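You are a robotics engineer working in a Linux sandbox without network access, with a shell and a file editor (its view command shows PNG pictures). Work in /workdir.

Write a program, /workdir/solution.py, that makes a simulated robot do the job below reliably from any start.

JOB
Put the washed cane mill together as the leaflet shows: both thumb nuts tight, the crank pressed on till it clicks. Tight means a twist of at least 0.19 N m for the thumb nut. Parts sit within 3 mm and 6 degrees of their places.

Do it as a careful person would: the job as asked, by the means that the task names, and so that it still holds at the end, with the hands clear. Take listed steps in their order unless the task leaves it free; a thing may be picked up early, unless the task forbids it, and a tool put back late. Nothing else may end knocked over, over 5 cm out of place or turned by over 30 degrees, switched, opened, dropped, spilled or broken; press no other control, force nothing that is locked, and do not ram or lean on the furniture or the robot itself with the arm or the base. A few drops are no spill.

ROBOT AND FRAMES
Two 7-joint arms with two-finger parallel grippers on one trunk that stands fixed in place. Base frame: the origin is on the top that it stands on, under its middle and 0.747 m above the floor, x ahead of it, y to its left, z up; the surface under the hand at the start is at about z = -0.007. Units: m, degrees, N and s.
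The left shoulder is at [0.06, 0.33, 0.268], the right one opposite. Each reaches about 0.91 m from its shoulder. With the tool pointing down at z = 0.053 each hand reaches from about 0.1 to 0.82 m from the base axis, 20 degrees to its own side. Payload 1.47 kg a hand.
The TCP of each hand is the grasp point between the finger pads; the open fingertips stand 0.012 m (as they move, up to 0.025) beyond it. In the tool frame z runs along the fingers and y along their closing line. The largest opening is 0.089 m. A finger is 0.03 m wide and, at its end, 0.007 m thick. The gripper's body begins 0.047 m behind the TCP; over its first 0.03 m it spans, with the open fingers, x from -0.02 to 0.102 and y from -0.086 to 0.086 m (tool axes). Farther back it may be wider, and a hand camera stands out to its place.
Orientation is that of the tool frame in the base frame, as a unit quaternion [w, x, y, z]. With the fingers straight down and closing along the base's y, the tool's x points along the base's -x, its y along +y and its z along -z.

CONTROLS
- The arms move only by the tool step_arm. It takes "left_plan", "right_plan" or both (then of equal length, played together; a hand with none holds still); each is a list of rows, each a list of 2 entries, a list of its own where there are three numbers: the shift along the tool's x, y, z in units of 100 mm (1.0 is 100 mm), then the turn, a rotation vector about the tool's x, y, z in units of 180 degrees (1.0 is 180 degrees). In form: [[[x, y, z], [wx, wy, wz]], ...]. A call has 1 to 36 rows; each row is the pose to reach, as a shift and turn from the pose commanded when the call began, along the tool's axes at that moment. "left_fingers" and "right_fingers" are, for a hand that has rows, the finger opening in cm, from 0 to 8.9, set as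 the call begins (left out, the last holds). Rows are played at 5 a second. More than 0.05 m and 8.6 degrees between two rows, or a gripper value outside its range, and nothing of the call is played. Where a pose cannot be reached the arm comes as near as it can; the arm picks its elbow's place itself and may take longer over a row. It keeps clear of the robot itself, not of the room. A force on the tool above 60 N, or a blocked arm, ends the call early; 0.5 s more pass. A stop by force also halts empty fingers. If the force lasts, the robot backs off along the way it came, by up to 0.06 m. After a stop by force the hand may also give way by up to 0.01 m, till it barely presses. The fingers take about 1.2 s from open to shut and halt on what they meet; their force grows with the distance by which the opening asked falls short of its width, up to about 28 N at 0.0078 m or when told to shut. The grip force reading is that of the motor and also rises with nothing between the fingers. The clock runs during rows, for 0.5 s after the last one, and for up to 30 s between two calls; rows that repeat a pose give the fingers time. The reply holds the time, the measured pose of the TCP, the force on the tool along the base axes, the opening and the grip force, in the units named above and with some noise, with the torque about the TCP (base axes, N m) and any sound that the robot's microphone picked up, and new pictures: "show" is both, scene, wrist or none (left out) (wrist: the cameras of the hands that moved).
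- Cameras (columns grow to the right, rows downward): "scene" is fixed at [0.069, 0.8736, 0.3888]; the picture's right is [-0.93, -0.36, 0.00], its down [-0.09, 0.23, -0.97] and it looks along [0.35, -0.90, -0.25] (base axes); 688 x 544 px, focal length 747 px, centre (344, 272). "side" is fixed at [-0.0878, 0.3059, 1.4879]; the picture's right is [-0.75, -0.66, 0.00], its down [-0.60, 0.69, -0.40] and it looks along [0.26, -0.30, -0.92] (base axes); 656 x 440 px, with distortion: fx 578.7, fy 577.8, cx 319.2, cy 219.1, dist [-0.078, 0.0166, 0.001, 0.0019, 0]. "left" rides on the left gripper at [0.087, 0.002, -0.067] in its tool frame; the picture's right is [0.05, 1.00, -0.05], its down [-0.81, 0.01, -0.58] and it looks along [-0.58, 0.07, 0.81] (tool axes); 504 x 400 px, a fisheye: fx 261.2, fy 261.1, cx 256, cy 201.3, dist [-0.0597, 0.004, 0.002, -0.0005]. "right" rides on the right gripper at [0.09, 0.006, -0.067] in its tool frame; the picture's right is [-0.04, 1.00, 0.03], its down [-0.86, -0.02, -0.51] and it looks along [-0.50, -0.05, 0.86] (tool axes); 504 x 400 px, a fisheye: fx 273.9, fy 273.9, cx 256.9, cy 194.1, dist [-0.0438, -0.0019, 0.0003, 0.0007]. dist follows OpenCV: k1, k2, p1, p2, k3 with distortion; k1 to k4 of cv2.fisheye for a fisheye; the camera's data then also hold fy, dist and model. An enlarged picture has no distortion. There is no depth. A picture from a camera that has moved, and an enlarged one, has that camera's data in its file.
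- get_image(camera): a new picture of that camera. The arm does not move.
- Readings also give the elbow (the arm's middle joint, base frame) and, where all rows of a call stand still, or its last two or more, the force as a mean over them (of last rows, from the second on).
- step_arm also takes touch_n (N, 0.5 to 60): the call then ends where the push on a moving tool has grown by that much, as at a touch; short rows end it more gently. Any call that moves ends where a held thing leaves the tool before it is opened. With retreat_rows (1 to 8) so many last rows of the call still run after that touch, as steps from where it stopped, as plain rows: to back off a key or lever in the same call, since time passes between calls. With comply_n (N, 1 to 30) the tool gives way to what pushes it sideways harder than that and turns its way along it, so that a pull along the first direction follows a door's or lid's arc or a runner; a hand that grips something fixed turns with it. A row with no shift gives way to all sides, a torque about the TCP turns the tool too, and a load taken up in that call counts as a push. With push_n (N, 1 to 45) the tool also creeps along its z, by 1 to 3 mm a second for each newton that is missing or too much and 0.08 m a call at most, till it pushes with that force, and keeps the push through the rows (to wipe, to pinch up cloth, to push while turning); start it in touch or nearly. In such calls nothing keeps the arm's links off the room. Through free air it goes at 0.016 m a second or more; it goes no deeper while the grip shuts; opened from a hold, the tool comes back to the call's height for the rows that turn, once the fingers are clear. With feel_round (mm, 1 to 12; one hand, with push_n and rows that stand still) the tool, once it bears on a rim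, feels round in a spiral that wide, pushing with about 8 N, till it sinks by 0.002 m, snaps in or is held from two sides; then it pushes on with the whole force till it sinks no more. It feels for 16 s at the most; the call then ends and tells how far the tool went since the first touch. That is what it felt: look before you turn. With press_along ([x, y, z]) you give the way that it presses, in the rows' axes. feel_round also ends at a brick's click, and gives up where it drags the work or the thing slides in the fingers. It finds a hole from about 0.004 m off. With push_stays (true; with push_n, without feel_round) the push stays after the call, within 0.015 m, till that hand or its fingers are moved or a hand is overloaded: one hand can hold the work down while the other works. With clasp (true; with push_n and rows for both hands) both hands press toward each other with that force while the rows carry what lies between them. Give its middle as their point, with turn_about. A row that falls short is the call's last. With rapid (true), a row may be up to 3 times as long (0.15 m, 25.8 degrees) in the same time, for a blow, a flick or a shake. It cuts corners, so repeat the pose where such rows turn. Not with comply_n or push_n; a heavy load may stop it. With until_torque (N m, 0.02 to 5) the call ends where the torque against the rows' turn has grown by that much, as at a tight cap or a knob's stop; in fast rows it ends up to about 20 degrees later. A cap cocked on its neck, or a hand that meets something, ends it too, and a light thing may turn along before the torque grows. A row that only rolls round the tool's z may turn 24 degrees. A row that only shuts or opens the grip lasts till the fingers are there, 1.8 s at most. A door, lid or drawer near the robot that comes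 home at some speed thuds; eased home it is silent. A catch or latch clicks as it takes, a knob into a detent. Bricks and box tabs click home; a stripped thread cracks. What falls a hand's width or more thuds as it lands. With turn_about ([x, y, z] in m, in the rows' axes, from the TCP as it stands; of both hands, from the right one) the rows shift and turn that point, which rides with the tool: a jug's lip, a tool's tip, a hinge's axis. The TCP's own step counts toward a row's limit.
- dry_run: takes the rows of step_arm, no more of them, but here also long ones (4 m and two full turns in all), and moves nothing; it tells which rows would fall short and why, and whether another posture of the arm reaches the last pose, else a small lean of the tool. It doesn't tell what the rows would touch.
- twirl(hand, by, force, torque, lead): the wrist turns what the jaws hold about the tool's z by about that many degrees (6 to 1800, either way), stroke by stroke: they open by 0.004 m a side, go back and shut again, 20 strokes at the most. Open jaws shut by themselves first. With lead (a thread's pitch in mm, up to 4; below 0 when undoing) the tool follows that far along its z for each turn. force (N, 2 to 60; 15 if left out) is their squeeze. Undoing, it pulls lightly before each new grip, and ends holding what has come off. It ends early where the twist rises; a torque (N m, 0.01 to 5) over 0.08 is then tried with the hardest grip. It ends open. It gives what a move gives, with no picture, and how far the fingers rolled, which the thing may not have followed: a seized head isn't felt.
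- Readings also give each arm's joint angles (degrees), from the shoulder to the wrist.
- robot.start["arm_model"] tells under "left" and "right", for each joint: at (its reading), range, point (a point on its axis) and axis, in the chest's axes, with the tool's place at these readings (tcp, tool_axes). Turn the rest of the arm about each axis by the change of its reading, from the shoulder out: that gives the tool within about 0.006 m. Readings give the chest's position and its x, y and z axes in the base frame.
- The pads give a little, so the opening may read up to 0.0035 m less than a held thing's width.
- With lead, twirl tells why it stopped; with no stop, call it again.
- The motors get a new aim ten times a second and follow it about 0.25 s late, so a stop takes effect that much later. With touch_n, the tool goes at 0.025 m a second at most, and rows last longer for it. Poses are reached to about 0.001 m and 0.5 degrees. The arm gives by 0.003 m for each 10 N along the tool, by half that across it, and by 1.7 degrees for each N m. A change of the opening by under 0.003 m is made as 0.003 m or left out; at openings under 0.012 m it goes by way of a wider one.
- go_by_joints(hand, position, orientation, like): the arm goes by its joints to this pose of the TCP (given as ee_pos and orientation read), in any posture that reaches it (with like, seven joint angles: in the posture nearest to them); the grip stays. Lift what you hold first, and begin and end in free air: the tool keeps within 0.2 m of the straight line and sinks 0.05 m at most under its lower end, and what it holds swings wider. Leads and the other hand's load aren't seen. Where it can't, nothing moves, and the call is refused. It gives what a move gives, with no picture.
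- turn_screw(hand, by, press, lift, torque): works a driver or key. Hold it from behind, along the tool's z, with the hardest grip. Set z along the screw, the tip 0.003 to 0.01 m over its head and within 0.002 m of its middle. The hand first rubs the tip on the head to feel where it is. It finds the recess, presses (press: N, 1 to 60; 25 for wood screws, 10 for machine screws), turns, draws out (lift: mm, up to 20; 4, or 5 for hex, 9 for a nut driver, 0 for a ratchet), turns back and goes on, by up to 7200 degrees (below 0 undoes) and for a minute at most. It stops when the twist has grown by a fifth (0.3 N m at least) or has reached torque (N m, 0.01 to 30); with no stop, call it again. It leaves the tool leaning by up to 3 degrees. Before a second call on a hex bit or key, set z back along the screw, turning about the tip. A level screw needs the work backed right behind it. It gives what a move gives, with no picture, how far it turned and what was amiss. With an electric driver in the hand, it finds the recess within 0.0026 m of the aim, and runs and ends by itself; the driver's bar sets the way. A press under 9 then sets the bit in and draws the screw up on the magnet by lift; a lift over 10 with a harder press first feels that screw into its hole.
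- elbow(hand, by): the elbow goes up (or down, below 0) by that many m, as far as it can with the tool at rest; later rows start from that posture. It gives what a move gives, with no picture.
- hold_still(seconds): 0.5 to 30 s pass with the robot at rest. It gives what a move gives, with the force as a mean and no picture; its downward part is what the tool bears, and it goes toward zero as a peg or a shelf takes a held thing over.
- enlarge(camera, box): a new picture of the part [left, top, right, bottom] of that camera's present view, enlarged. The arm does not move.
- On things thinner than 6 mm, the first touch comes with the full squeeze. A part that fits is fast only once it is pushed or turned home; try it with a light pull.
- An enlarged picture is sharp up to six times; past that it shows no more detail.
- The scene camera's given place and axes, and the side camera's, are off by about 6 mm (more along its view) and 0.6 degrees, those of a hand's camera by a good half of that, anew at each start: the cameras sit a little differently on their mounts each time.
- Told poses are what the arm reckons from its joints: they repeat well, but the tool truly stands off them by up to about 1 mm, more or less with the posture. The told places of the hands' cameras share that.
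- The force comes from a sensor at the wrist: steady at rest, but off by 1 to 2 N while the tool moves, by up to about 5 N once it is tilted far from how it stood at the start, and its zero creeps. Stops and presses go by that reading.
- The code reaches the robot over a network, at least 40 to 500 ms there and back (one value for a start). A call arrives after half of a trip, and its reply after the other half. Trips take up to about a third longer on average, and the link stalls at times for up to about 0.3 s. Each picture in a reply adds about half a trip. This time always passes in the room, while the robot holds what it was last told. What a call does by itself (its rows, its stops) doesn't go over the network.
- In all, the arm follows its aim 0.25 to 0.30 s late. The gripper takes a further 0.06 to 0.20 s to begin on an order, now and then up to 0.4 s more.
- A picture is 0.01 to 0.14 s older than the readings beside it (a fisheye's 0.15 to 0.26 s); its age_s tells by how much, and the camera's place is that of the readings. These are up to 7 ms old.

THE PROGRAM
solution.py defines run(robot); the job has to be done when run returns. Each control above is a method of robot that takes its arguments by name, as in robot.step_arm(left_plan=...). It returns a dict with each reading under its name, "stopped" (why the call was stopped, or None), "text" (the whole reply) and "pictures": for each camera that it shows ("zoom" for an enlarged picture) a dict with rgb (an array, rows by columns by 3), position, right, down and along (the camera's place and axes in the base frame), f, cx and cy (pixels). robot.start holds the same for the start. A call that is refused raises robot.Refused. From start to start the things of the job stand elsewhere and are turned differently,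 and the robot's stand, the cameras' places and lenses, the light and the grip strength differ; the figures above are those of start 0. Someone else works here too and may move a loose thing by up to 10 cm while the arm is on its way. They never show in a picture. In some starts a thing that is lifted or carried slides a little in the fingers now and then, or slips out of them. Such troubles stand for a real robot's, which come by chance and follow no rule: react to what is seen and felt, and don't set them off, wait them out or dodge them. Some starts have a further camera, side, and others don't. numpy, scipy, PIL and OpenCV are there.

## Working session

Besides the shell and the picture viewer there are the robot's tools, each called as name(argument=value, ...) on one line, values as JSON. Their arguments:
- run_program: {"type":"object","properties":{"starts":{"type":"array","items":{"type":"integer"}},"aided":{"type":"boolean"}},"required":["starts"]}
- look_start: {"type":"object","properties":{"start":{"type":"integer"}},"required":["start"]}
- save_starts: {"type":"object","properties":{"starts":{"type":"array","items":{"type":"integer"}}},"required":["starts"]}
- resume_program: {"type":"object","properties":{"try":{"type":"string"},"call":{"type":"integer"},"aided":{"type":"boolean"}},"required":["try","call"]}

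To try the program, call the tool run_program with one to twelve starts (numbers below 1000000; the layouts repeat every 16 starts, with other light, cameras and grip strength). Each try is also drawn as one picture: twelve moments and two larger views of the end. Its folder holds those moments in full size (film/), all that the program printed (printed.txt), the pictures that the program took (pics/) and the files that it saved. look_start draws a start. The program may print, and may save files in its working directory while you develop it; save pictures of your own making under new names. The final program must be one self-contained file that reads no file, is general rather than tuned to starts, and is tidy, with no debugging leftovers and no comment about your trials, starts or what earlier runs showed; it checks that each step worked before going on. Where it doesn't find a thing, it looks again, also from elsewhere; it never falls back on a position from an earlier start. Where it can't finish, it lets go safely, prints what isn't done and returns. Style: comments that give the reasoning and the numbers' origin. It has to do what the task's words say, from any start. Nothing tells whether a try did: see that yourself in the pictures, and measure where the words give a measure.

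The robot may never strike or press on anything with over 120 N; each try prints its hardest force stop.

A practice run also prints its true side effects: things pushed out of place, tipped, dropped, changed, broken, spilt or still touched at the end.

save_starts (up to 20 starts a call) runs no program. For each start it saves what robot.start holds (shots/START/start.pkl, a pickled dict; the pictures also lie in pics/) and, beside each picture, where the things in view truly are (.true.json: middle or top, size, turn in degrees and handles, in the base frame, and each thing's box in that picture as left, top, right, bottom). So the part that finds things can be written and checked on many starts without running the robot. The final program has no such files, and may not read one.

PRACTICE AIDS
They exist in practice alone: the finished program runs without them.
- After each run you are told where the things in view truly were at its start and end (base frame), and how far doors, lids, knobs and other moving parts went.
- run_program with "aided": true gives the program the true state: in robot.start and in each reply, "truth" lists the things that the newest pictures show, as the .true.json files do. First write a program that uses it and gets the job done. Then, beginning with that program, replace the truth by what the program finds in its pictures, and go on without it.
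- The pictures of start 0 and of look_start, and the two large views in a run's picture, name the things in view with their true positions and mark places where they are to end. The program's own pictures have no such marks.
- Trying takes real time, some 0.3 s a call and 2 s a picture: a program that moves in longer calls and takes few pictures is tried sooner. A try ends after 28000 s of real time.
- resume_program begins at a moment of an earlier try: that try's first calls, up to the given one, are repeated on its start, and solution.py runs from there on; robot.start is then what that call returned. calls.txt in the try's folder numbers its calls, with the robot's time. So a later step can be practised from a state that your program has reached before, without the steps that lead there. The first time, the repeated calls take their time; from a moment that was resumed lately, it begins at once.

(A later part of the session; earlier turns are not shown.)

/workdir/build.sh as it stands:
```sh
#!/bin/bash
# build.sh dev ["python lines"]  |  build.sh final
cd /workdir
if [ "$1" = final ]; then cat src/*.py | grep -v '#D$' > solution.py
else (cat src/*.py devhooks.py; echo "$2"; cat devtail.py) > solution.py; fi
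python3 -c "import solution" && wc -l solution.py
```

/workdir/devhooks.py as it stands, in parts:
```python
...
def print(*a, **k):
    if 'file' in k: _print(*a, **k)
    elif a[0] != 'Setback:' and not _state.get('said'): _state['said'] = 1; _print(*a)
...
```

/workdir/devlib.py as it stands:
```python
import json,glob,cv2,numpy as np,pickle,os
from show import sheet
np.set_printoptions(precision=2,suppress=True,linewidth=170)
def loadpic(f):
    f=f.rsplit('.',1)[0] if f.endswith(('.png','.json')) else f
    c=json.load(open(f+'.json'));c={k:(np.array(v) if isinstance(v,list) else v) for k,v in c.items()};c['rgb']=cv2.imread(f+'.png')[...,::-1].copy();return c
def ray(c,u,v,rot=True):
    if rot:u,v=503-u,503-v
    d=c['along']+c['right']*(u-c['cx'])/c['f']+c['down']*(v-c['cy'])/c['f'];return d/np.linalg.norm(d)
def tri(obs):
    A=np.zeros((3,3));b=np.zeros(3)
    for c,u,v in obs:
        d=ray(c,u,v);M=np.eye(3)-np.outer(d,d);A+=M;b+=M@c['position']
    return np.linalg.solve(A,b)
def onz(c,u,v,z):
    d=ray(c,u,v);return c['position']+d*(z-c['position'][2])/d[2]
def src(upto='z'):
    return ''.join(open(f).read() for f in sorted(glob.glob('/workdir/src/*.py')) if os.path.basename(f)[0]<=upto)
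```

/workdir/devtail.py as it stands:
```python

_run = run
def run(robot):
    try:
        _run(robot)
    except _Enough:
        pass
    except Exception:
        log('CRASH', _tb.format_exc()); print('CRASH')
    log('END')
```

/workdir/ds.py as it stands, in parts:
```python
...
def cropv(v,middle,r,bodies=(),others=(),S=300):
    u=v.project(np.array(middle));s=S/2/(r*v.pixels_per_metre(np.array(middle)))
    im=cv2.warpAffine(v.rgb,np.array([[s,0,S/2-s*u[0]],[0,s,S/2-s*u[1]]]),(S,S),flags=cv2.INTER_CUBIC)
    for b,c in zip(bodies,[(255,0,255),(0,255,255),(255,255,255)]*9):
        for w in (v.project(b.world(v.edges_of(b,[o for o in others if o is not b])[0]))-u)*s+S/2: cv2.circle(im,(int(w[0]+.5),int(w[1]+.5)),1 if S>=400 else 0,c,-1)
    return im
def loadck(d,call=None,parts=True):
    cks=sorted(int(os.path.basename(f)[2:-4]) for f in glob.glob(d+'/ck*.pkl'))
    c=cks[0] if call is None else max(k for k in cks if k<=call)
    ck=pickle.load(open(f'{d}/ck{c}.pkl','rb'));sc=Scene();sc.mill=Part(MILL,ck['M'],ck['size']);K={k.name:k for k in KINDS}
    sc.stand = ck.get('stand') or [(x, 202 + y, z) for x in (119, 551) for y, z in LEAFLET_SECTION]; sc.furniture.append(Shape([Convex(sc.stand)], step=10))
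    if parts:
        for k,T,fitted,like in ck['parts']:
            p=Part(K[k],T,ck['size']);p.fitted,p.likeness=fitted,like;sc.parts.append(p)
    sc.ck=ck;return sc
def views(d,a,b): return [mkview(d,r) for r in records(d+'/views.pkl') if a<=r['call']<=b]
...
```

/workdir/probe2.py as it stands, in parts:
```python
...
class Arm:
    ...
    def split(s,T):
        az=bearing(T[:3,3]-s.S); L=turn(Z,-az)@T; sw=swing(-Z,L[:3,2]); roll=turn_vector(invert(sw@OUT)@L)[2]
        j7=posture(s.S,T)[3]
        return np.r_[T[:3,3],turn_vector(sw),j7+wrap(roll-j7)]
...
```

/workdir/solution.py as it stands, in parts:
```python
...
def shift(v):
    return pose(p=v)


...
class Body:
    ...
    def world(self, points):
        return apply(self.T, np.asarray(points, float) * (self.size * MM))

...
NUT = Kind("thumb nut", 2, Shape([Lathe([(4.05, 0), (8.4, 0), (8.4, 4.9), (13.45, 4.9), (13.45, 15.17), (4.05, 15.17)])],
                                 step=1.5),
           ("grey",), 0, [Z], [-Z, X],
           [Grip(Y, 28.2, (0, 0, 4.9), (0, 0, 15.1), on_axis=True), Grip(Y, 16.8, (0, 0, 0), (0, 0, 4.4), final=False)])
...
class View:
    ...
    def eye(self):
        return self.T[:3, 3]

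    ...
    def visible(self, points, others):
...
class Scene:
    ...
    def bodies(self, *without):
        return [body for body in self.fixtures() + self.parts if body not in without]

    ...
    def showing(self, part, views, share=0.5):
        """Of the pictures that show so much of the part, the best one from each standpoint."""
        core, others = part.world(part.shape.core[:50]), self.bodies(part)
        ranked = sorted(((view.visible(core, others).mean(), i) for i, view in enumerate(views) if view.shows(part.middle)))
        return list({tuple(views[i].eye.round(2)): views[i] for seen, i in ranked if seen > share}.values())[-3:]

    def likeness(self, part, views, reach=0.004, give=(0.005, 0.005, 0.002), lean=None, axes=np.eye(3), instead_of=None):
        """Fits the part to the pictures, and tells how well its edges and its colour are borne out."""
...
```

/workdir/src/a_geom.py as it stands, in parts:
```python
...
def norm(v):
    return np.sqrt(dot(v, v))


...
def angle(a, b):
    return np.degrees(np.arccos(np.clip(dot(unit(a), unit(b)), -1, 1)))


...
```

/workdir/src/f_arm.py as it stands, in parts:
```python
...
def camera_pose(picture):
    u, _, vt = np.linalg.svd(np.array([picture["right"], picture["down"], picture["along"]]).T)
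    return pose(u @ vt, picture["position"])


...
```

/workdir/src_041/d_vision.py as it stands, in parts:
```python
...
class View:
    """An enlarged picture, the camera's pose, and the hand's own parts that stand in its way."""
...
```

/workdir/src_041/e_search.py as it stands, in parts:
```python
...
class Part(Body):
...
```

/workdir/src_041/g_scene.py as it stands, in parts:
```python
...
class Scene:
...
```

```bash
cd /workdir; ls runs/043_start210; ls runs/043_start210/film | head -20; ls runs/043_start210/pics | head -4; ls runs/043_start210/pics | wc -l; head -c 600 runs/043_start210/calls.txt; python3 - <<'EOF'
import cv2,glob,numpy as np,os
ims=[]
for s in (208,209,210,211,212,213,215,217,219,220,221,223):
    fs=sorted(glob.glob(f'runs/043_start{s}/pics/*_zoom.png'),key=lambda f:int(os.path.basename(f).split('_')[0]))
    im=cv2.resize(cv2.imread(fs[-3]),(280,280),interpolation=cv2.INTER_AREA)
    cv2.putText(im,str(s),(5,20),0,0.7,(255,0,255),2);ims.append(im)
cv2.imwrite('v/a.png',np.vstack([np.hstack(ims[i:i+4]) for i in (0,4,8)]))
EOF
```

```text
calls.txt
film
film.png
pics
printed.txt
solution.py
00_0s.png
01_50s.png
02_113s.png
03_237s.png
04_374s.png
05_577s.png
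06_852s.png
07_1056s.png
08_1338s.png
09_1766s.png
10_2186s.png
11_2581s.png
000_left.json
000_left.png
000_right.json
000_right.png
1422
1 2.4 s go_by_joints
2 4.7 s go_by_joints
3 7.3 s go_by_joints
4 10.3 s go_by_joints
5 13.5 s go_by_joints
6 16.6 s go_by_joints
7 17.7 s hold_still
8 17.9 s enlarge
9 18.6 s enlarge
10 20.0 s go_by_joints
11 21.1 s hold_still
12 21.2 s enlarge
13 24.5 s go_by_joints
14 25.6 s hold_still
15 25.7 s enlarge
16 28.9 s go_by_joints
17 31.4 s go_by_joints
18 32.5 s hold_still
19 32.5 s enlarge
20 35.1 s go_by_joints
21 37.1 s go_by_joints
22 38.1 s hold_still
23 38.2 s enlarge
24 39.5 s go_by_joints
25 40.6 s hold_still
26 40.7 s enlarge
27 42.4 s go_by_joints
28 43.5 s hold_still
29 43.6 s enlarge
```

View /workdir/v/a.png

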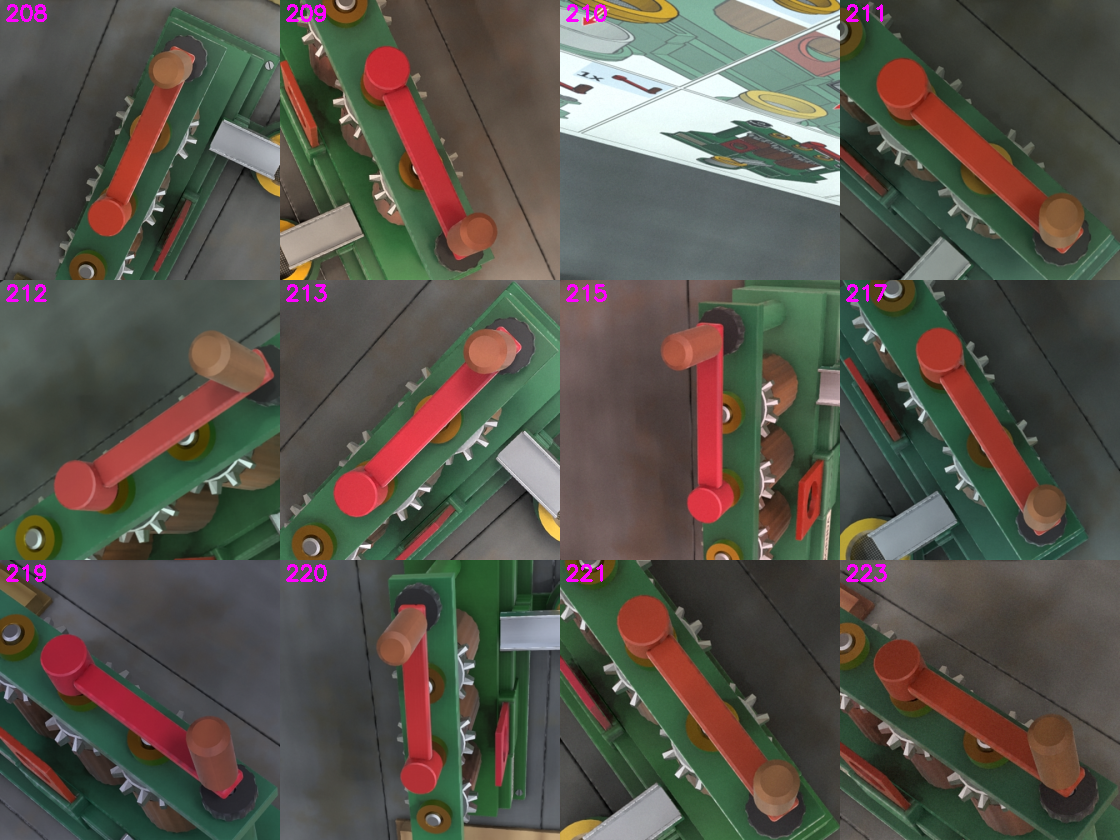

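```bash
cd /workdir; export OPENBLAS_NUM_THREADS=1; for d in runs/04[01]_start*; do echo "$(basename $d) $(grep 'found thumb' $d/log.txt | head -2 | sed 's/.*c\([0-9]*\) cpu.*nut/c\1/; s/  */ /g' | tr '\n' '|')"; done | cut -c1-140; awk '/^def fit/,0' src/d_vision.py; awk '/skew = norm/,/^def fit/' src/d_vision.py | head -14; ./build.sh dev "UPTO=0"; sed -n 52,57p devhooks.py
```

```text
040_start33 c136 0.82 [ 300.94 -390.04 4.35] tilt 0.0|c136 0.72 [230.16 180.44 3.64] tilt 0.0|
040_start42 c131 0.72 [422.91 -48.9 -1.61] tilt 0.0|c131 0.61 [437.14 65.42 -1.81] tilt 0.0|
040_start44 c131 0.72 [ 390.73 -259.23 13.1 ] tilt 0.0|c131 0.6 [ 495.32 -181.77 6.66] tilt 0.0|
040_start45 c133 0.72 [352.56 -72.42 3.95] tilt 0.0|c133 0.57 [229.13 -4.21 5.05] tilt 0.0|
040_start46 c131 0.76 [230.32 243.36 12.7 ] tilt 0.0|c131 0.52 [ 452.4 -127.85 7.6 ] tilt 0.0|
040_start47 c133 0.81 [ 312.89 -490.36 6.84] tilt 0.0|c133 0.75 [ 223.49 -714.27 1.1 ] tilt 0.0|
040_start48 c136 0.77 [ 349.76 -389.04 5.62] tilt 0.0|c136 0.59 [ 428.53 -552.18 0.11] tilt 0.0|
040_start50 c132 0.66 [430.91 204.67 4.49] tilt 0.0|c132 0.61 [382.54 47.97 4.91] tilt 0.0|
040_start52 c127 0.73 [ 373.12 -373.1 -0.37] tilt 0.0|c127 0.61 [469.27 127.68 -0.87] tilt 0.0|
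040_start59 c194 0.72 [ 367.06 -188.59 7.72] tilt 0.0|c194 0.64 [ 437.86 -330.46 7.42] tilt 0.0|
041_start45 c134 0.66 [352.55 -72.76 4.37] tilt 0.0|c134 0.62 [228.96 -4.16 4.91] tilt 0.0|
041_start46 c131 0.81 [230.14 243.69 12.18] tilt 0.0|c131 0.6 [ 452.89 -128.02 7.09] tilt 0.0|
041_start49 c130 0.62 [228.93 180.22 3.62] tilt 0.0|c130 0.57 [ 299.87 -390.69 3.33] tilt 0.0|
041_start51 c133 0.75 [ 108.4 -147.87 3.74] tilt 0.0|c133 0.64 [ 484.81 -145.48 2.45] tilt 0.0|
041_start53 c136 0.89 [ 320.82 -379.43 3.8 ] tilt 0.0|c136 0.67 [ 44.3 -183.71 -1.67] tilt 0.0|
041_start54 c131 0.72 [ 425.8 -105.01 4.97] tilt 0.0|c131 0.65 [ 149.89 -151.29 4.39] tilt 0.0|
041_start55 c132 0.66 [ 174.33 -126.33 6.64] tilt 0.0|c132 0.66 [115.58 21.85 5.79] tilt 0.0|
041_start56 c132 0.81 [ 462.15 -106.85 6.14] tilt 0.0|c132 0.68 [ 418.31 -563.42 5.13] tilt 0.0|
041_start57 c134 0.79 [ 465.77 -392.46 7.31] tilt 0.0|c134 0.77 [423.35 0.53 6.78] tilt 0.0|
041_start58 c130 0.71 [423.14 -48.36 -1.88] tilt 0.0|c130 0.69 [437.2 65.79 -2.2 ] tilt 0.0|
041_start61 c131 0.73 [229.25 -4.6 3.55] tilt 0.0|c203 0.76 [354. -75.74 6.74] tilt 22.32|
041_start62 c132 0.81 [228.66 244.11 11.89] tilt 0.0|c132 0.53 [ 452.74 -126.67 7.65] tilt 0.0|
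def fit(body, views, others=(), reach=0.004, give=(0.01,) * 3, lean=(10.0,) * 3, axes=np.eye(3)):
    """Moves the body so that its edges lie on those in the pictures; returns the share of them that do,
    in the direction where it is least: a plank's joint or a board's rim bears out one direction alone.

    give (m) and lean (degrees), along and round `axes`, say how far the first guess may be off."""
    guess, pivot, count = body.T, body.middle, 6 + 2 * len(views)
    # Pictures from different postures disagree by 0.15 % of their distance, so each may slide that far.
    slides = np.repeat([0.0015 * view.f if len(views) > 1 else 0.01 for view in views], 2)
    stiffness, slid = 1 / np.r_[give, np.radians(lean), slides] ** 2, np.zeros(len(slides))
    reaches = [reach * 0.55 ** i for i in range(9) if reach * 0.55 ** i > 0.0007] + [0.0005, 0.0005]
    edges, seen_at = [], None
    body.support = body.seen = body.evidence = 0
    for reach in reaches:
        if seen_at is None or norm(apply(body.T - seen_at, body.shape.corners * MM)).max() > 0.004:
            edges, seen_at = [view.edges_of(body, others) for view in views], body.T
        rows = []
        for i, (view, (points, tangents)) in enumerate(zip(views, edges)):
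            if len(points) > 5:
                world, J = body.world(points), np.zeros((len(points), count))
                offset, contrast, across, slope = view.find_edges(world, tangents @ body.T[:3, :3].T, reach,
                                                                  slid[2 * i:2 * i + 2])
                # An edge is good to half a pixel, and the drawing to 0.1 mm.
                scale = view.pixels_per_metre(world)
                noise = np.hypot(0.5, 0.0001 * scale)
                J[:, :3], J[:, 3:6], J[:, 6 + 2 * i:8 + 2 * i] = slope @ axes, np.cross(world - body.middle, slope) @ axes, across
                rows.append(np.column_stack([J / noise[:, None], offset / noise, contrast,
                                             np.maximum(reach * scale / noise, 4)]))
        if not rows:
            return 0.0
        rows = np.vstack(rows)
        J, (offset, contrast, limit) = rows[:, :count], rows[:, count:].T
        gone = np.r_[(body.middle - pivot) @ axes, np.radians(turn_vector(body.T @ invert(guess))) @ axes, slid]
        move = np.zeros(count)
        for tight in (1.2, 0.8, 0.6, 0.6):
            weight = contrast / (contrast + 10) * np.maximum(1 - ((offset - J @ move) / (tight * limit)) ** 2, 0) ** 2
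            # Neighbouring points err together, and coarse rounds are less sure than fine ones.
            weight *= 0.2 * (4 / limit) ** 2
            move = np.linalg.solve((J.T * weight) @ J + np.diag(stiffness), (J.T * weight) @ offset - stiffness * gone)
        body.T = shift(axes @ move[:3]) @ turn(axes @ np.degrees(move[3:6]), about=body.middle) @ body.T
        slid += move[6:]
    found, normals = (contrast > 0) & (np.abs(offset - J @ move) < 2.5), unit(J[:, :3])
    slack = 0.12 * len(found) * np.eye(3)
    shares = np.linalg.solve(normals.T @ normals + slack, normals[found].T @ normals[found] + found.mean() * slack)
    body.support, body.seen = np.linalg.eigvals(shares).real.min(), len(found)
    body.evidence = 2 * found.sum() - len(found)
    return body.support


        skew = norm(strip[:, 2, 1:-1] - strip[:, 0, 1:-1]) / (2 * side)
        left, mid, right = rise[:, :-2], rise[:, 1:-1], rise[:, 2:]
        contrast = np.sqrt(np.maximum(mid ** 2 - 3 * skew[:, 1:-1] ** 2, 0)) * 2.5 * blur
        contrast *= (mid >= left) & (mid > right) & (contrast > FAINTEST_EDGE)
        offset = (np.arange(-9, 10) + 0.5 * (right - left) / np.maximum(2 * mid - left - right, 1e-6)) * step
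        best = np.argmax(contrast / (contrast + 15) * np.exp(-(np.arange(-9, 10) / 8) ** 2), axis=1)
        rows = np.arange(len(uv))
        slope = np.column_stack([across, -dot(across, uv - self.centre) / self.f]) * scale[:, None]
        return np.clip(offset[rows, best], -span, span), contrast[rows, best], across, slope @ self.T[:3, :3].T


def fit(body, views, others=(), reach=0.004, give=(0.01,) * 3, lean=(10.0,) * 3, axes=np.eye(3)):
2306 solution.py
UPTO = 99
class _Enough(Exception): pass
def _dadvance(self, step):
    if self.steps.index(step) >= UPTO: raise _Enough
    _advance(self, step)
Job.advance = _dadvance
```

run_program(starts=[210,212,221], aided=true)

```text
start 210: the program ran to its end; ended at 181 s after 133 calls; force stops 0; side effects: none; picture: runs/044_start210/film.png
truly, at the start (base frame, m): short-axle roller middle [0.458, 0.131, 0.054], turned 17.0 degrees; long-axle roller middle [0.145, 0.492, 0.066], turned 164.0 degrees; short-axle roller middle [0.409, 0.64, 0.025], turned -177.0 degrees; flanged bush middle [0.53, 0.291, 0.007], turned 176.0 degrees; flanged bush middle [0.571, 0.348, 0.007], turned 29.0 degrees; flanged bush middle [0.321, 0.394, 0.013], turned -143.0 degrees; flanged bush middle [0.452, 0.28, 0.007], turned 107.0 degrees; flanged bush middle [0.493, 0.345, 0.007], turned 115.0 degrees; flanged bush middle [0.195, 0.17, 0.007], turned -81.0 degrees; mill top plate middle [0.273, -0.123, 0.018], turned -85.0 degrees; feed plate middle [0.377, -0.21, 0.038], turned -76.0 degrees; juice chute middle [0.184, -0.107, 0.006], turned 123.0 degrees; tasting cup middle [0.459, -0.39, 0.013], turned 72.0 degrees; juice strainer middle [0.347, -0.366, 0.006], turned -2.0 degrees; thumb nut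 middle [0.384, 0.044, 0.006], turned 165.0 degrees; thumb nut middle [0.431, 0.205, 0.005], turned 84.0 degrees
truly, at the end (base frame, m): short-axle roller middle [0.458, 0.131, 0.054], turned 17.0 degrees; long-axle roller middle [0.145, 0.492, 0.066], turned 164.0 degrees; short-axle roller middle [0.409, 0.64, 0.025], turned -177.0 degrees; flanged bush middle [0.53, 0.291, 0.007], turned 176.0 degrees; flanged bush middle [0.571, 0.348, 0.007], turned 29.0 degrees; flanged bush middle [0.321, 0.394, 0.013], turned -143.0 degrees; flanged bush middle [0.452, 0.28, 0.007], turned 107.0 degrees; flanged bush middle [0.493, 0.345, 0.007], turned 115.0 degrees; flanged bush middle [0.195, 0.17, 0.007], turned -81.0 degrees; mill top plate middle [0.273, -0.123, 0.018], turned -85.0 degrees; feed plate middle [0.377, -0.21, 0.038], turned -76.0 degrees; juice chute middle [0.184, -0.107, 0.006], turned 123.0 degrees; tasting cup middle [0.459, -0.39, 0.013], turned 72.0 degrees; juice strainer middle [0.347, -0.366, 0.006], turned -2.0 degrees; thumb nut middle [0.384, 0.044, 0.006], turned 165.0 degrees; thumb nut middle [0.431, 0.205, 0.005], turned 84.0 degrees
Not done: bush in the base (middle)

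start 212: the program ran to its end; ended at 187 s after 127 calls; force stops 0; side effects: none; picture: runs/044_start212/film.png
truly, at the start (base frame, m): short-axle roller middle [0.301, 0.263, 0.049], turned -180.0 degrees; long-axle roller middle [0.181, 0.257, 0.061], turned 127.0 degrees; short-axle roller middle [0.532, 0.645, 0.049], turned -122.0 degrees; flanged bush middle [0.627, 0.253, 0.001], turned 54.0 degrees; flanged bush middle [0.546, 0.292, 0.001], turned 71.0 degrees; flanged bush middle [0.48, 0.201, 0.001], turned 176.0 degrees; flanged bush middle [0.247, 0.52, 0.001], turned -90.0 degrees; flanged bush middle [0.3, 0.653, 0.001], turned -4.0 degrees; flanged bush middle [0.343, 0.452, 0.007], turned -30.0 degrees; mill top plate middle [0.208, -0.101, 0.013], turned -89.0 degrees; feed plate middle [0.376, -0.193, 0.033], turned -99.0 degrees; juice chute middle [0.44, 0.068, 0.001], turned -168.0 degrees; tasting cup middle [0.292, -0.109, 0.013], turned 96.0 degrees; juice strainer middle [0.228, -0.354, 0.001], turned 160.0 degrees; thumb nut middle [0.469, 0.127, -0.001], turned 80.0 degrees; thumb nut middle [0.373, -0.373, -0.001], turned 176.0 degrees
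truly, at the end (base frame, m): short-axle roller middle [0.301, 0.263, 0.049], turned -180.0 degrees; long-axle roller middle [0.181, 0.257, 0.061], turned 127.0 degrees; short-axle roller middle [0.532, 0.645, 0.049], turned -122.0 degrees; flanged bush middle [0.627, 0.253, 0.001], turned 54.0 degrees; flanged bush middle [0.546, 0.292, 0.001], turned 71.0 degrees; flanged bush middle [0.48, 0.201, 0.001], turned 176.0 degrees; flanged bush middle [0.247, 0.52, 0.001], turned -90.0 degrees; flanged bush middle [0.3, 0.653, 0.001], turned -4.0 degrees; flanged bush middle [0.343, 0.452, 0.007], turned -30.0 degrees; mill top plate middle [0.208, -0.101, 0.013], turned -89.0 degrees; feed plate middle [0.376, -0.193, 0.033], turned -99.0 degrees; juice chute middle [0.44, 0.068, 0.001], turned -168.0 degrees; tasting cup middle [0.292, -0.109, 0.013], turned 96.0 degrees; juice strainer middle [0.228, -0.354, 0.001], turned 160.0 degrees; thumb nut middle [0.469, 0.127, -0.001], turned 80.0 degrees; thumb nut middle [0.373, -0.373, -0.001], turned 176.0 degrees
Not done: bush in the base (middle)

start 221: the program ran to its end; ended at 263 s after 208 calls; force stops 0; side effects: none; picture: runs/044_start221/film.png
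truly, at the start (base frame, m): short-axle roller middle [0.624, 0.317, 0.053], turned 160.0 degrees; long-axle roller middle [0.164, 0.494, 0.064], turned 104.0 degrees; short-axle roller middle [0.361, 0.594, 0.053], turned 118.0 degrees; flanged bush middle [0.097, 0.164, 0.007], turned 55.0 degrees; flanged bush middle [0.269, 0.267, 0.009], turned 136.0 degrees; flanged bush middle [0.469, 0.157, 0.007], turned 52.0 degrees; flanged bush middle [0.329, 0.336, 0.012], turned -93.0 degrees; flanged bush middle [0.57, 0.513, 0.007], turned -10.0 degrees; flanged bush middle [0.242, 0.199, 0.007], turned 130.0 degrees; mill top plate middle [0.259, -0.222, 0.018], turned -115.0 degrees; feed plate middle [0.433, -0.26, 0.037], turned -105.0 degrees; juice chute middle [0.169, -0.181, 0.006], turned -171.0 degrees; tasting cup middle [0.444, -0.419, 0.012], turned -90.0 degrees; juice strainer middle [0.323, -0.364, 0.009], turned -165.0 degrees; thumb nut middle [0.229, -0.004, 0.005], turned -33.0 degrees; thumb nut middle [0.352, -0.074, 0.007], turned 20.0 degrees
truly, at the end (base frame, m): short-axle roller middle [0.624, 0.317, 0.053], turned 160.0 degrees; long-axle roller middle [0.164, 0.494, 0.064], turned 104.0 degrees; short-axle roller middle [0.361, 0.594, 0.053], turned 118.0 degrees; flanged bush middle [0.097, 0.164, 0.007], turned 55.0 degrees; flanged bush middle [0.269, 0.267, 0.009], turned 136.0 degrees; flanged bush middle [0.469, 0.157, 0.007], turned 52.0 degrees; flanged bush middle [0.329, 0.336, 0.012], turned -93.0 degrees; flanged bush middle [0.57, 0.513, 0.007], turned -10.0 degrees; flanged bush middle [0.242, 0.199, 0.007], turned 130.0 degrees; mill top plate middle [0.259, -0.222, 0.018], turned -115.0 degrees; feed plate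 middle [0.433, -0.26, 0.037], turned -105.0 degrees; juice chute middle [0.169, -0.181, 0.006], turned -171.0 degrees; tasting cup middle [0.444, -0.419, 0.012], turned -90.0 degrees; juice strainer middle [0.323, -0.364, 0.009], turned -165.0 degrees; thumb nut middle [0.229, -0.004, 0.005], turned -33.0 degrees; thumb nut middle [0.352, -0.074, 0.007], turned 20.0 degrees
Not done: bush in the base (middle)
```

```bash
cd /workdir; export OPENBLAS_NUM_THREADS=1; cp final_v1.py solution.py; grep "found thumb" runs/044_*/log.txt | cut -c1-140; cat > t_nut.py <<'EOF'
from ds import *
rows=[]
for d,P in (('044_start210',(0.384,0.044,0.006)),('044_start212',(0.469,0.127,-0.001)),('044_start221',(0.352,-0.074,0.007)),('040_start46',(0.453,-0.128,0.008))):
    d='runs/'+d;sc=loadck(d);call=min(int(os.path.basename(f)[2:-4]) for f in glob.glob(d+'/ck*.pkl'))
    V=views(d,60,call);sc.parts=[p for p in sc.parts if p.kind is not NUT]
    p=Part(NUT,shift(np.array(P)-0.0076*sc.mill.size*Z),sc.mill.size)
    core,others=p.world(p.shape.core[:50]),sc.bodies(p)
    vs=list({tuple(v.eye.round(2)):v for v in V if v.visible(core,others).mean()>0.3}.values())
    ims=[]
    for v in vs[:5]:
        q=Part(NUT,p.T,p.size);l=sc.likeness(q,[v]);im=cropv(v,P,0.025,S=200);im=(255*(im/255.)**0.6).astype(np.uint8)
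        cv2.putText(im,f'{l:.2f} s{q.support:.2f} v{v.visible(core,others).mean():.1f}',(3,15),0,0.5,(255,255,0),1);ims.append(im)
    rows.append(np.hstack(ims+[np.zeros((200,200,3),np.uint8)]*(5-len(ims))))
    print(d,sc.likeness(p,sc.showing(p,V)),len(sc.showing(p,V)))
cv2.imwrite('v/a.png',np.vstack(rows)[...,::-1])
EOF
python3 t_nut.py; awk '/^COLOURS|^# Hue from/,/^DIRECTIONS/' src/e_search.py; grep -A12 "^def colour_mask" src/e_search.py
```

```text
runs/044_start210/log.txt:[150s c132 cpu42] found thumb nut 0.66 [385.13  44.48   7.01] tilt 0.0
runs/044_start210/log.txt:[150s c132 cpu42] found thumb nut 0.66 [431.16 204.4    3.44] tilt 0.0
runs/044_start212/log.txt:[152s c126 cpu56] found thumb nut 0.68 [ 373.46 -373.16   -0.39] tilt 0.0
runs/044_start212/log.txt:[152s c126 cpu56] found thumb nut 0.58 [469.18 127.31  -1.51] tilt 0.0
runs/044_start221/log.txt:[168s c134 cpu91] found thumb nut 0.8 [228.74  -3.94   4.29] tilt 0.0
runs/044_start221/log.txt:[250s c206 cpu99] found thumb nut 0.72 [352.6  -74.87   8.54] tilt 21.64
# Hue from and to (degrees), saturation from and to; wide, since light and paint vary.
COLOURS = {"green": (105, 185, 0.18, 1), "yellow": (26, 72, 0.4, 1), "red": (-30, 22, 0.38, 1),
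           "brown": (-5, 36, 0.25, 1), "grey": (0, 360, 0, 0.2)}
DIRECTIONS = 8      # edge directions told apart
def colour_mask(rgb, gains, colours):
    hue, saturation, _ = cv2.split(cv2.cvtColor(rgb * gains + np.float32(4), cv2.COLOR_RGB2HSV))
    mask = np.zeros(hue.shape, bool)
    for h0, h1, s0, s1 in map(COLOURS.get, colours):
        mask |= ((hue - h0) % 360 <= h1 - h0) & (saturation >= s0) & (saturation <= s1)
    return mask


def edge_maps(rgb):
    """For each direction, how much every pixel looks like an edge that runs so (0 to 255)."""
    image = cv2.GaussianBlur(cv2.transform(rgb.astype(np.float32), OPPONENT), (0, 0), 0.7)
    gx, gy = (cv2.Sobel(image, cv2.CV_32F, i, 1 - i, scale=1 / 8) for i in (1, 0))
    c, s = dot(gy, gy) - dot(gx, gx), -2 * dot(gx, gy)Traceback (most recent call last):
  File "/workdir/t_nut.py", line 4, in <module>
    d='runs/'+d;sc=loadck(d);call=min(int(os.path.basename(f)[2:-4]) for f in glob.glob(d+'/ck*.pkl'))
                   ~~~~~~^^^
  File "/workdir/ds.py", line 43, in loadck
    c=cks[0] if call is None else max(k for k in cks if k<=call)
      ~~~^^^
IndexError: list index out of range
```

View /workdir/v/a.png

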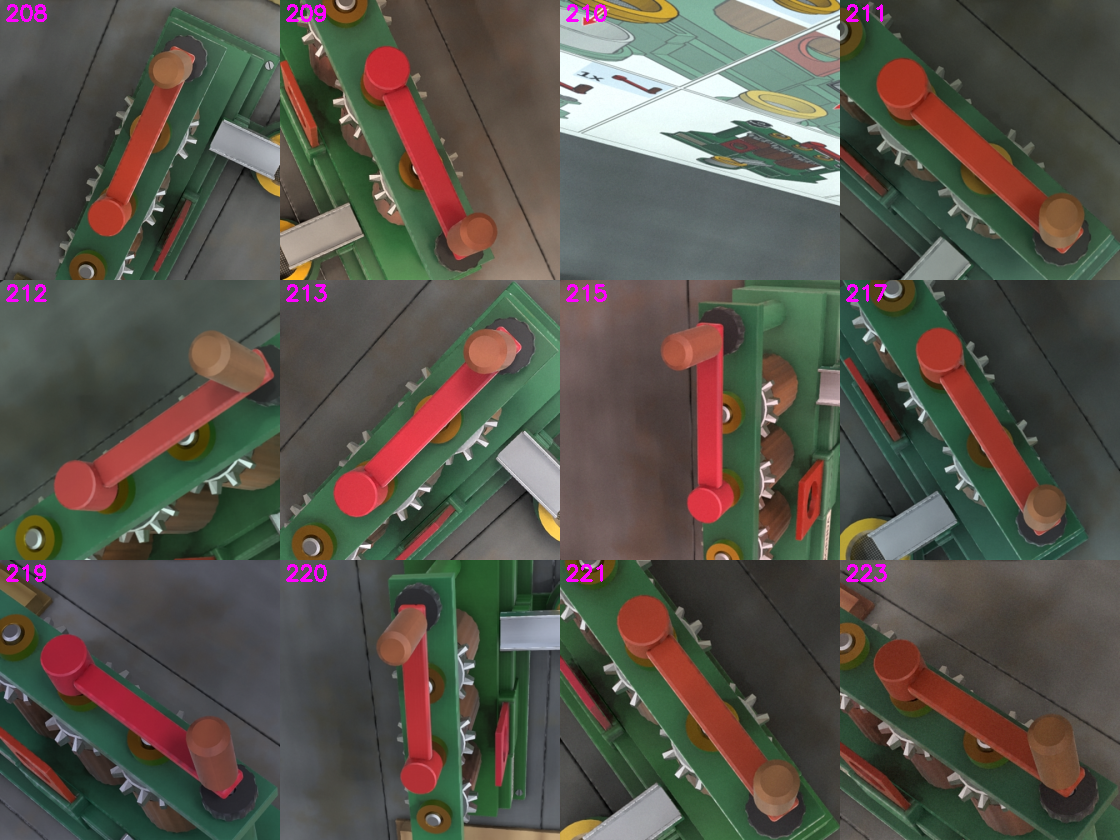

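```bash
cd /workdir; export OPENBLAS_NUM_THREADS=1; grep -B3 -A4 "TROUBLE the thumb" runs/040_start50/log.txt | cut -c1-150;  grep -B1 -A1 "TROUBLE the thumb" runs/040_start52/log.txt | cut -c1-150; grep -h "locate thumb" runs/04[01]*/log.txt | awk '{print $7}' | sort -n | tr '\n' ' '; cat > t_nut.py <<'EOF'
from ds import *
d='runs/043_start210';P=np.array((0.384,0.044,0.006))
ims=[]
for f in sorted(glob.glob(d+'/pics/*_zoom.json'),key=lambda f:int(os.path.basename(f).split('_')[0])):
    j=json.load(open(f));T=camera_pose(j)
    if angle(P-T[:3,3],T[:3,2])<3:
        j['rgb']=cv2.imread(f[:-4]+'png')[...,::-1].copy();v=View(j,T)
        q=Part(NUT,shift(P-0.0077*Z),1.01);sc=Scene();l=sc.likeness(q,[v],0.006)
        im=cropv(v,q.middle,0.022,S=200);im=(255*(im/255.)**0.6).astype(np.uint8)
        cv2.putText(im,f'{os.path.basename(f)[:3]} {l:.2f} s{q.support:.2f} d{norm(P-v.eye):.2f}',(3,15),0,0.48,(255,255,0),1);ims.append(im)
ims=ims[:10];ims+=[ims[0]*0]*(-len(ims)%5)
cv2.imwrite('v/a.png',np.vstack([np.hstack(ims[i:i+5]) for i in range(0,len(ims),5)])[...,::-1])
EOF
python3 t_nut.py
```

```text
[1444s c742 cpu100] locate thumb nut 0.48 117 [ 0.23 -0.8   0.22] tilt 0.09 z 0.77
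[1454s c743 cpu100] home [ 0.09 -0.5  -0.21] [ 0.16 -0.18 -0.18]
[1454s c744 cpu100] locate thumb nut 0.28 122 [-0.34  0.08 -0.56] tilt 0.07 z 0.21
[1454s c744 cpu100] TROUBLE the thumb nut isn't where it was seen
[1459s c745 cpu100] home [0.47 0.52 0.03] [ 0.12 -0.14 -0.14]
[1466s c757 cpu137] found thumb nut 0.65 [382.29  47.54   6.16] tilt 9.8
[1527s c772 cpu137] locate thumb nut 0.55 230 [-0.2  -0.25 -0.32] tilt 6.65 z 0.29
[1527s c772 cpu138] == carry thumb nut tight on its stud (right) | thumb nut [382.09  47.29   5.84] right cost 11.71 w 28.2 lean 21.62 15.0 [ 0.2  0. 
[1032s c581 cpu62] locate thumb nut 0.01 113 [-1.43  0.78  0.11] tilt 0.0 z -2.44
[1032s c581 cpu62] TROUBLE the thumb nut isn't where it was seen
[1037s c582 cpu62] home [ 0.37  0.12 -0.03] [ 0.08 -0.02  0.11]
0.01 0.28 0.42 0.48 0.48 0.55 0.57 0.58 0.58 0.59 0.59 0.59 0.61 0.62 0.64 0.64 0.65 0.65 0.65 0.66 0.66 0.66 0.66 0.66 0.66 0.67 0.67 0.67 0.67 0.67 0.67 0.68 0.68 0.68 0.68 0.68 0.69 0.69 0.69 0.69 0.69 0.69 0.69 0.7 0.7 0.7 0.7 0.7 0.7 0.7 0.7 0.7 0.7 0.71 0.71 0.71 0.71 0.71 0.71 0.71 0.71 0.72 0.72 0.72 0.73 0.73 0.73 0.73 0.73 0.73 0.73 0.74 0.74 0.74 0.74 0.74 0.74 0.74 0.74 0.74 0.74 0.75 0.75 0.75 0.75 0.76 0.76 0.77 0.77 0.77 0.77 0.78 0.78 0.78 0.79 0.79 0.79 0.79 0.79 0.8 0.81 0.81 0.81 0.81 0.83 Traceback (most recent call last):
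  File "/workdir/t_nut.py", line 11, in <module>
    ims=ims[:10];ims+=[ims[0]*0]*(-len(ims)%5)
                       ~~~^^^
IndexError: list index out of range
```

View /workdir/v/a.png

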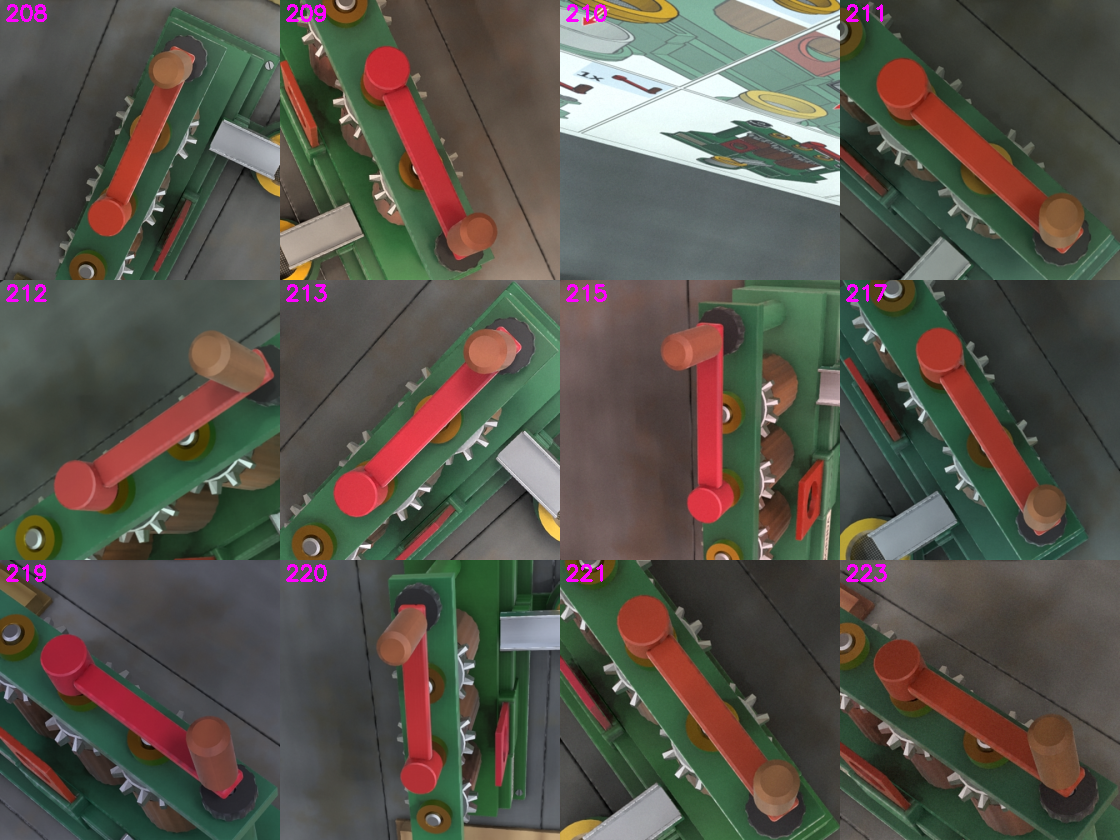

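```bash
cd /workdir && md5sum solution.py final_v1.py && wc -l src/*.py solution.py && ls runs | tail -30 && cat build.sh
```

```text
f92b851a9793e11dacef59af0860b2ce  solution.py
f92b851a9793e11dacef59af0860b2ce  final_v1.py
    95 src/a_geom.py
   214 src/b_solids.py
   161 src/c_parts.py
   137 src/d_vision.py
   180 src/e_search.py
   289 src/f_arm.py
   195 src/g_scene.py
   218 src/h_plan.py
   185 src/i_crew.py
   539 src/j_job.py
  2179 solution.py
  4392 total
041_start46
041_start49
041_start51
041_start53
041_start54
041_start55
041_start56
041_start57
041_start58
041_start61
041_start62
042_start35
042_start44
042_start46
042_start51
043_start208
043_start209
043_start210
043_start211
043_start212
043_start213
043_start215
043_start217
043_start219
043_start220
043_start221
043_start223
044_start210
044_start212
044_start221
#!/bin/bash
# build.sh dev ["python lines"]  |  build.sh final
cd /workdir
if [ "$1" = final ]; then cat src/*.py | grep -v '#D$' > solution.py
else (cat src/*.py devhooks.py; echo "$2"; cat devtail.py) > solution.py; fi
python3 -c "import solution" && wc -l solution.py
```

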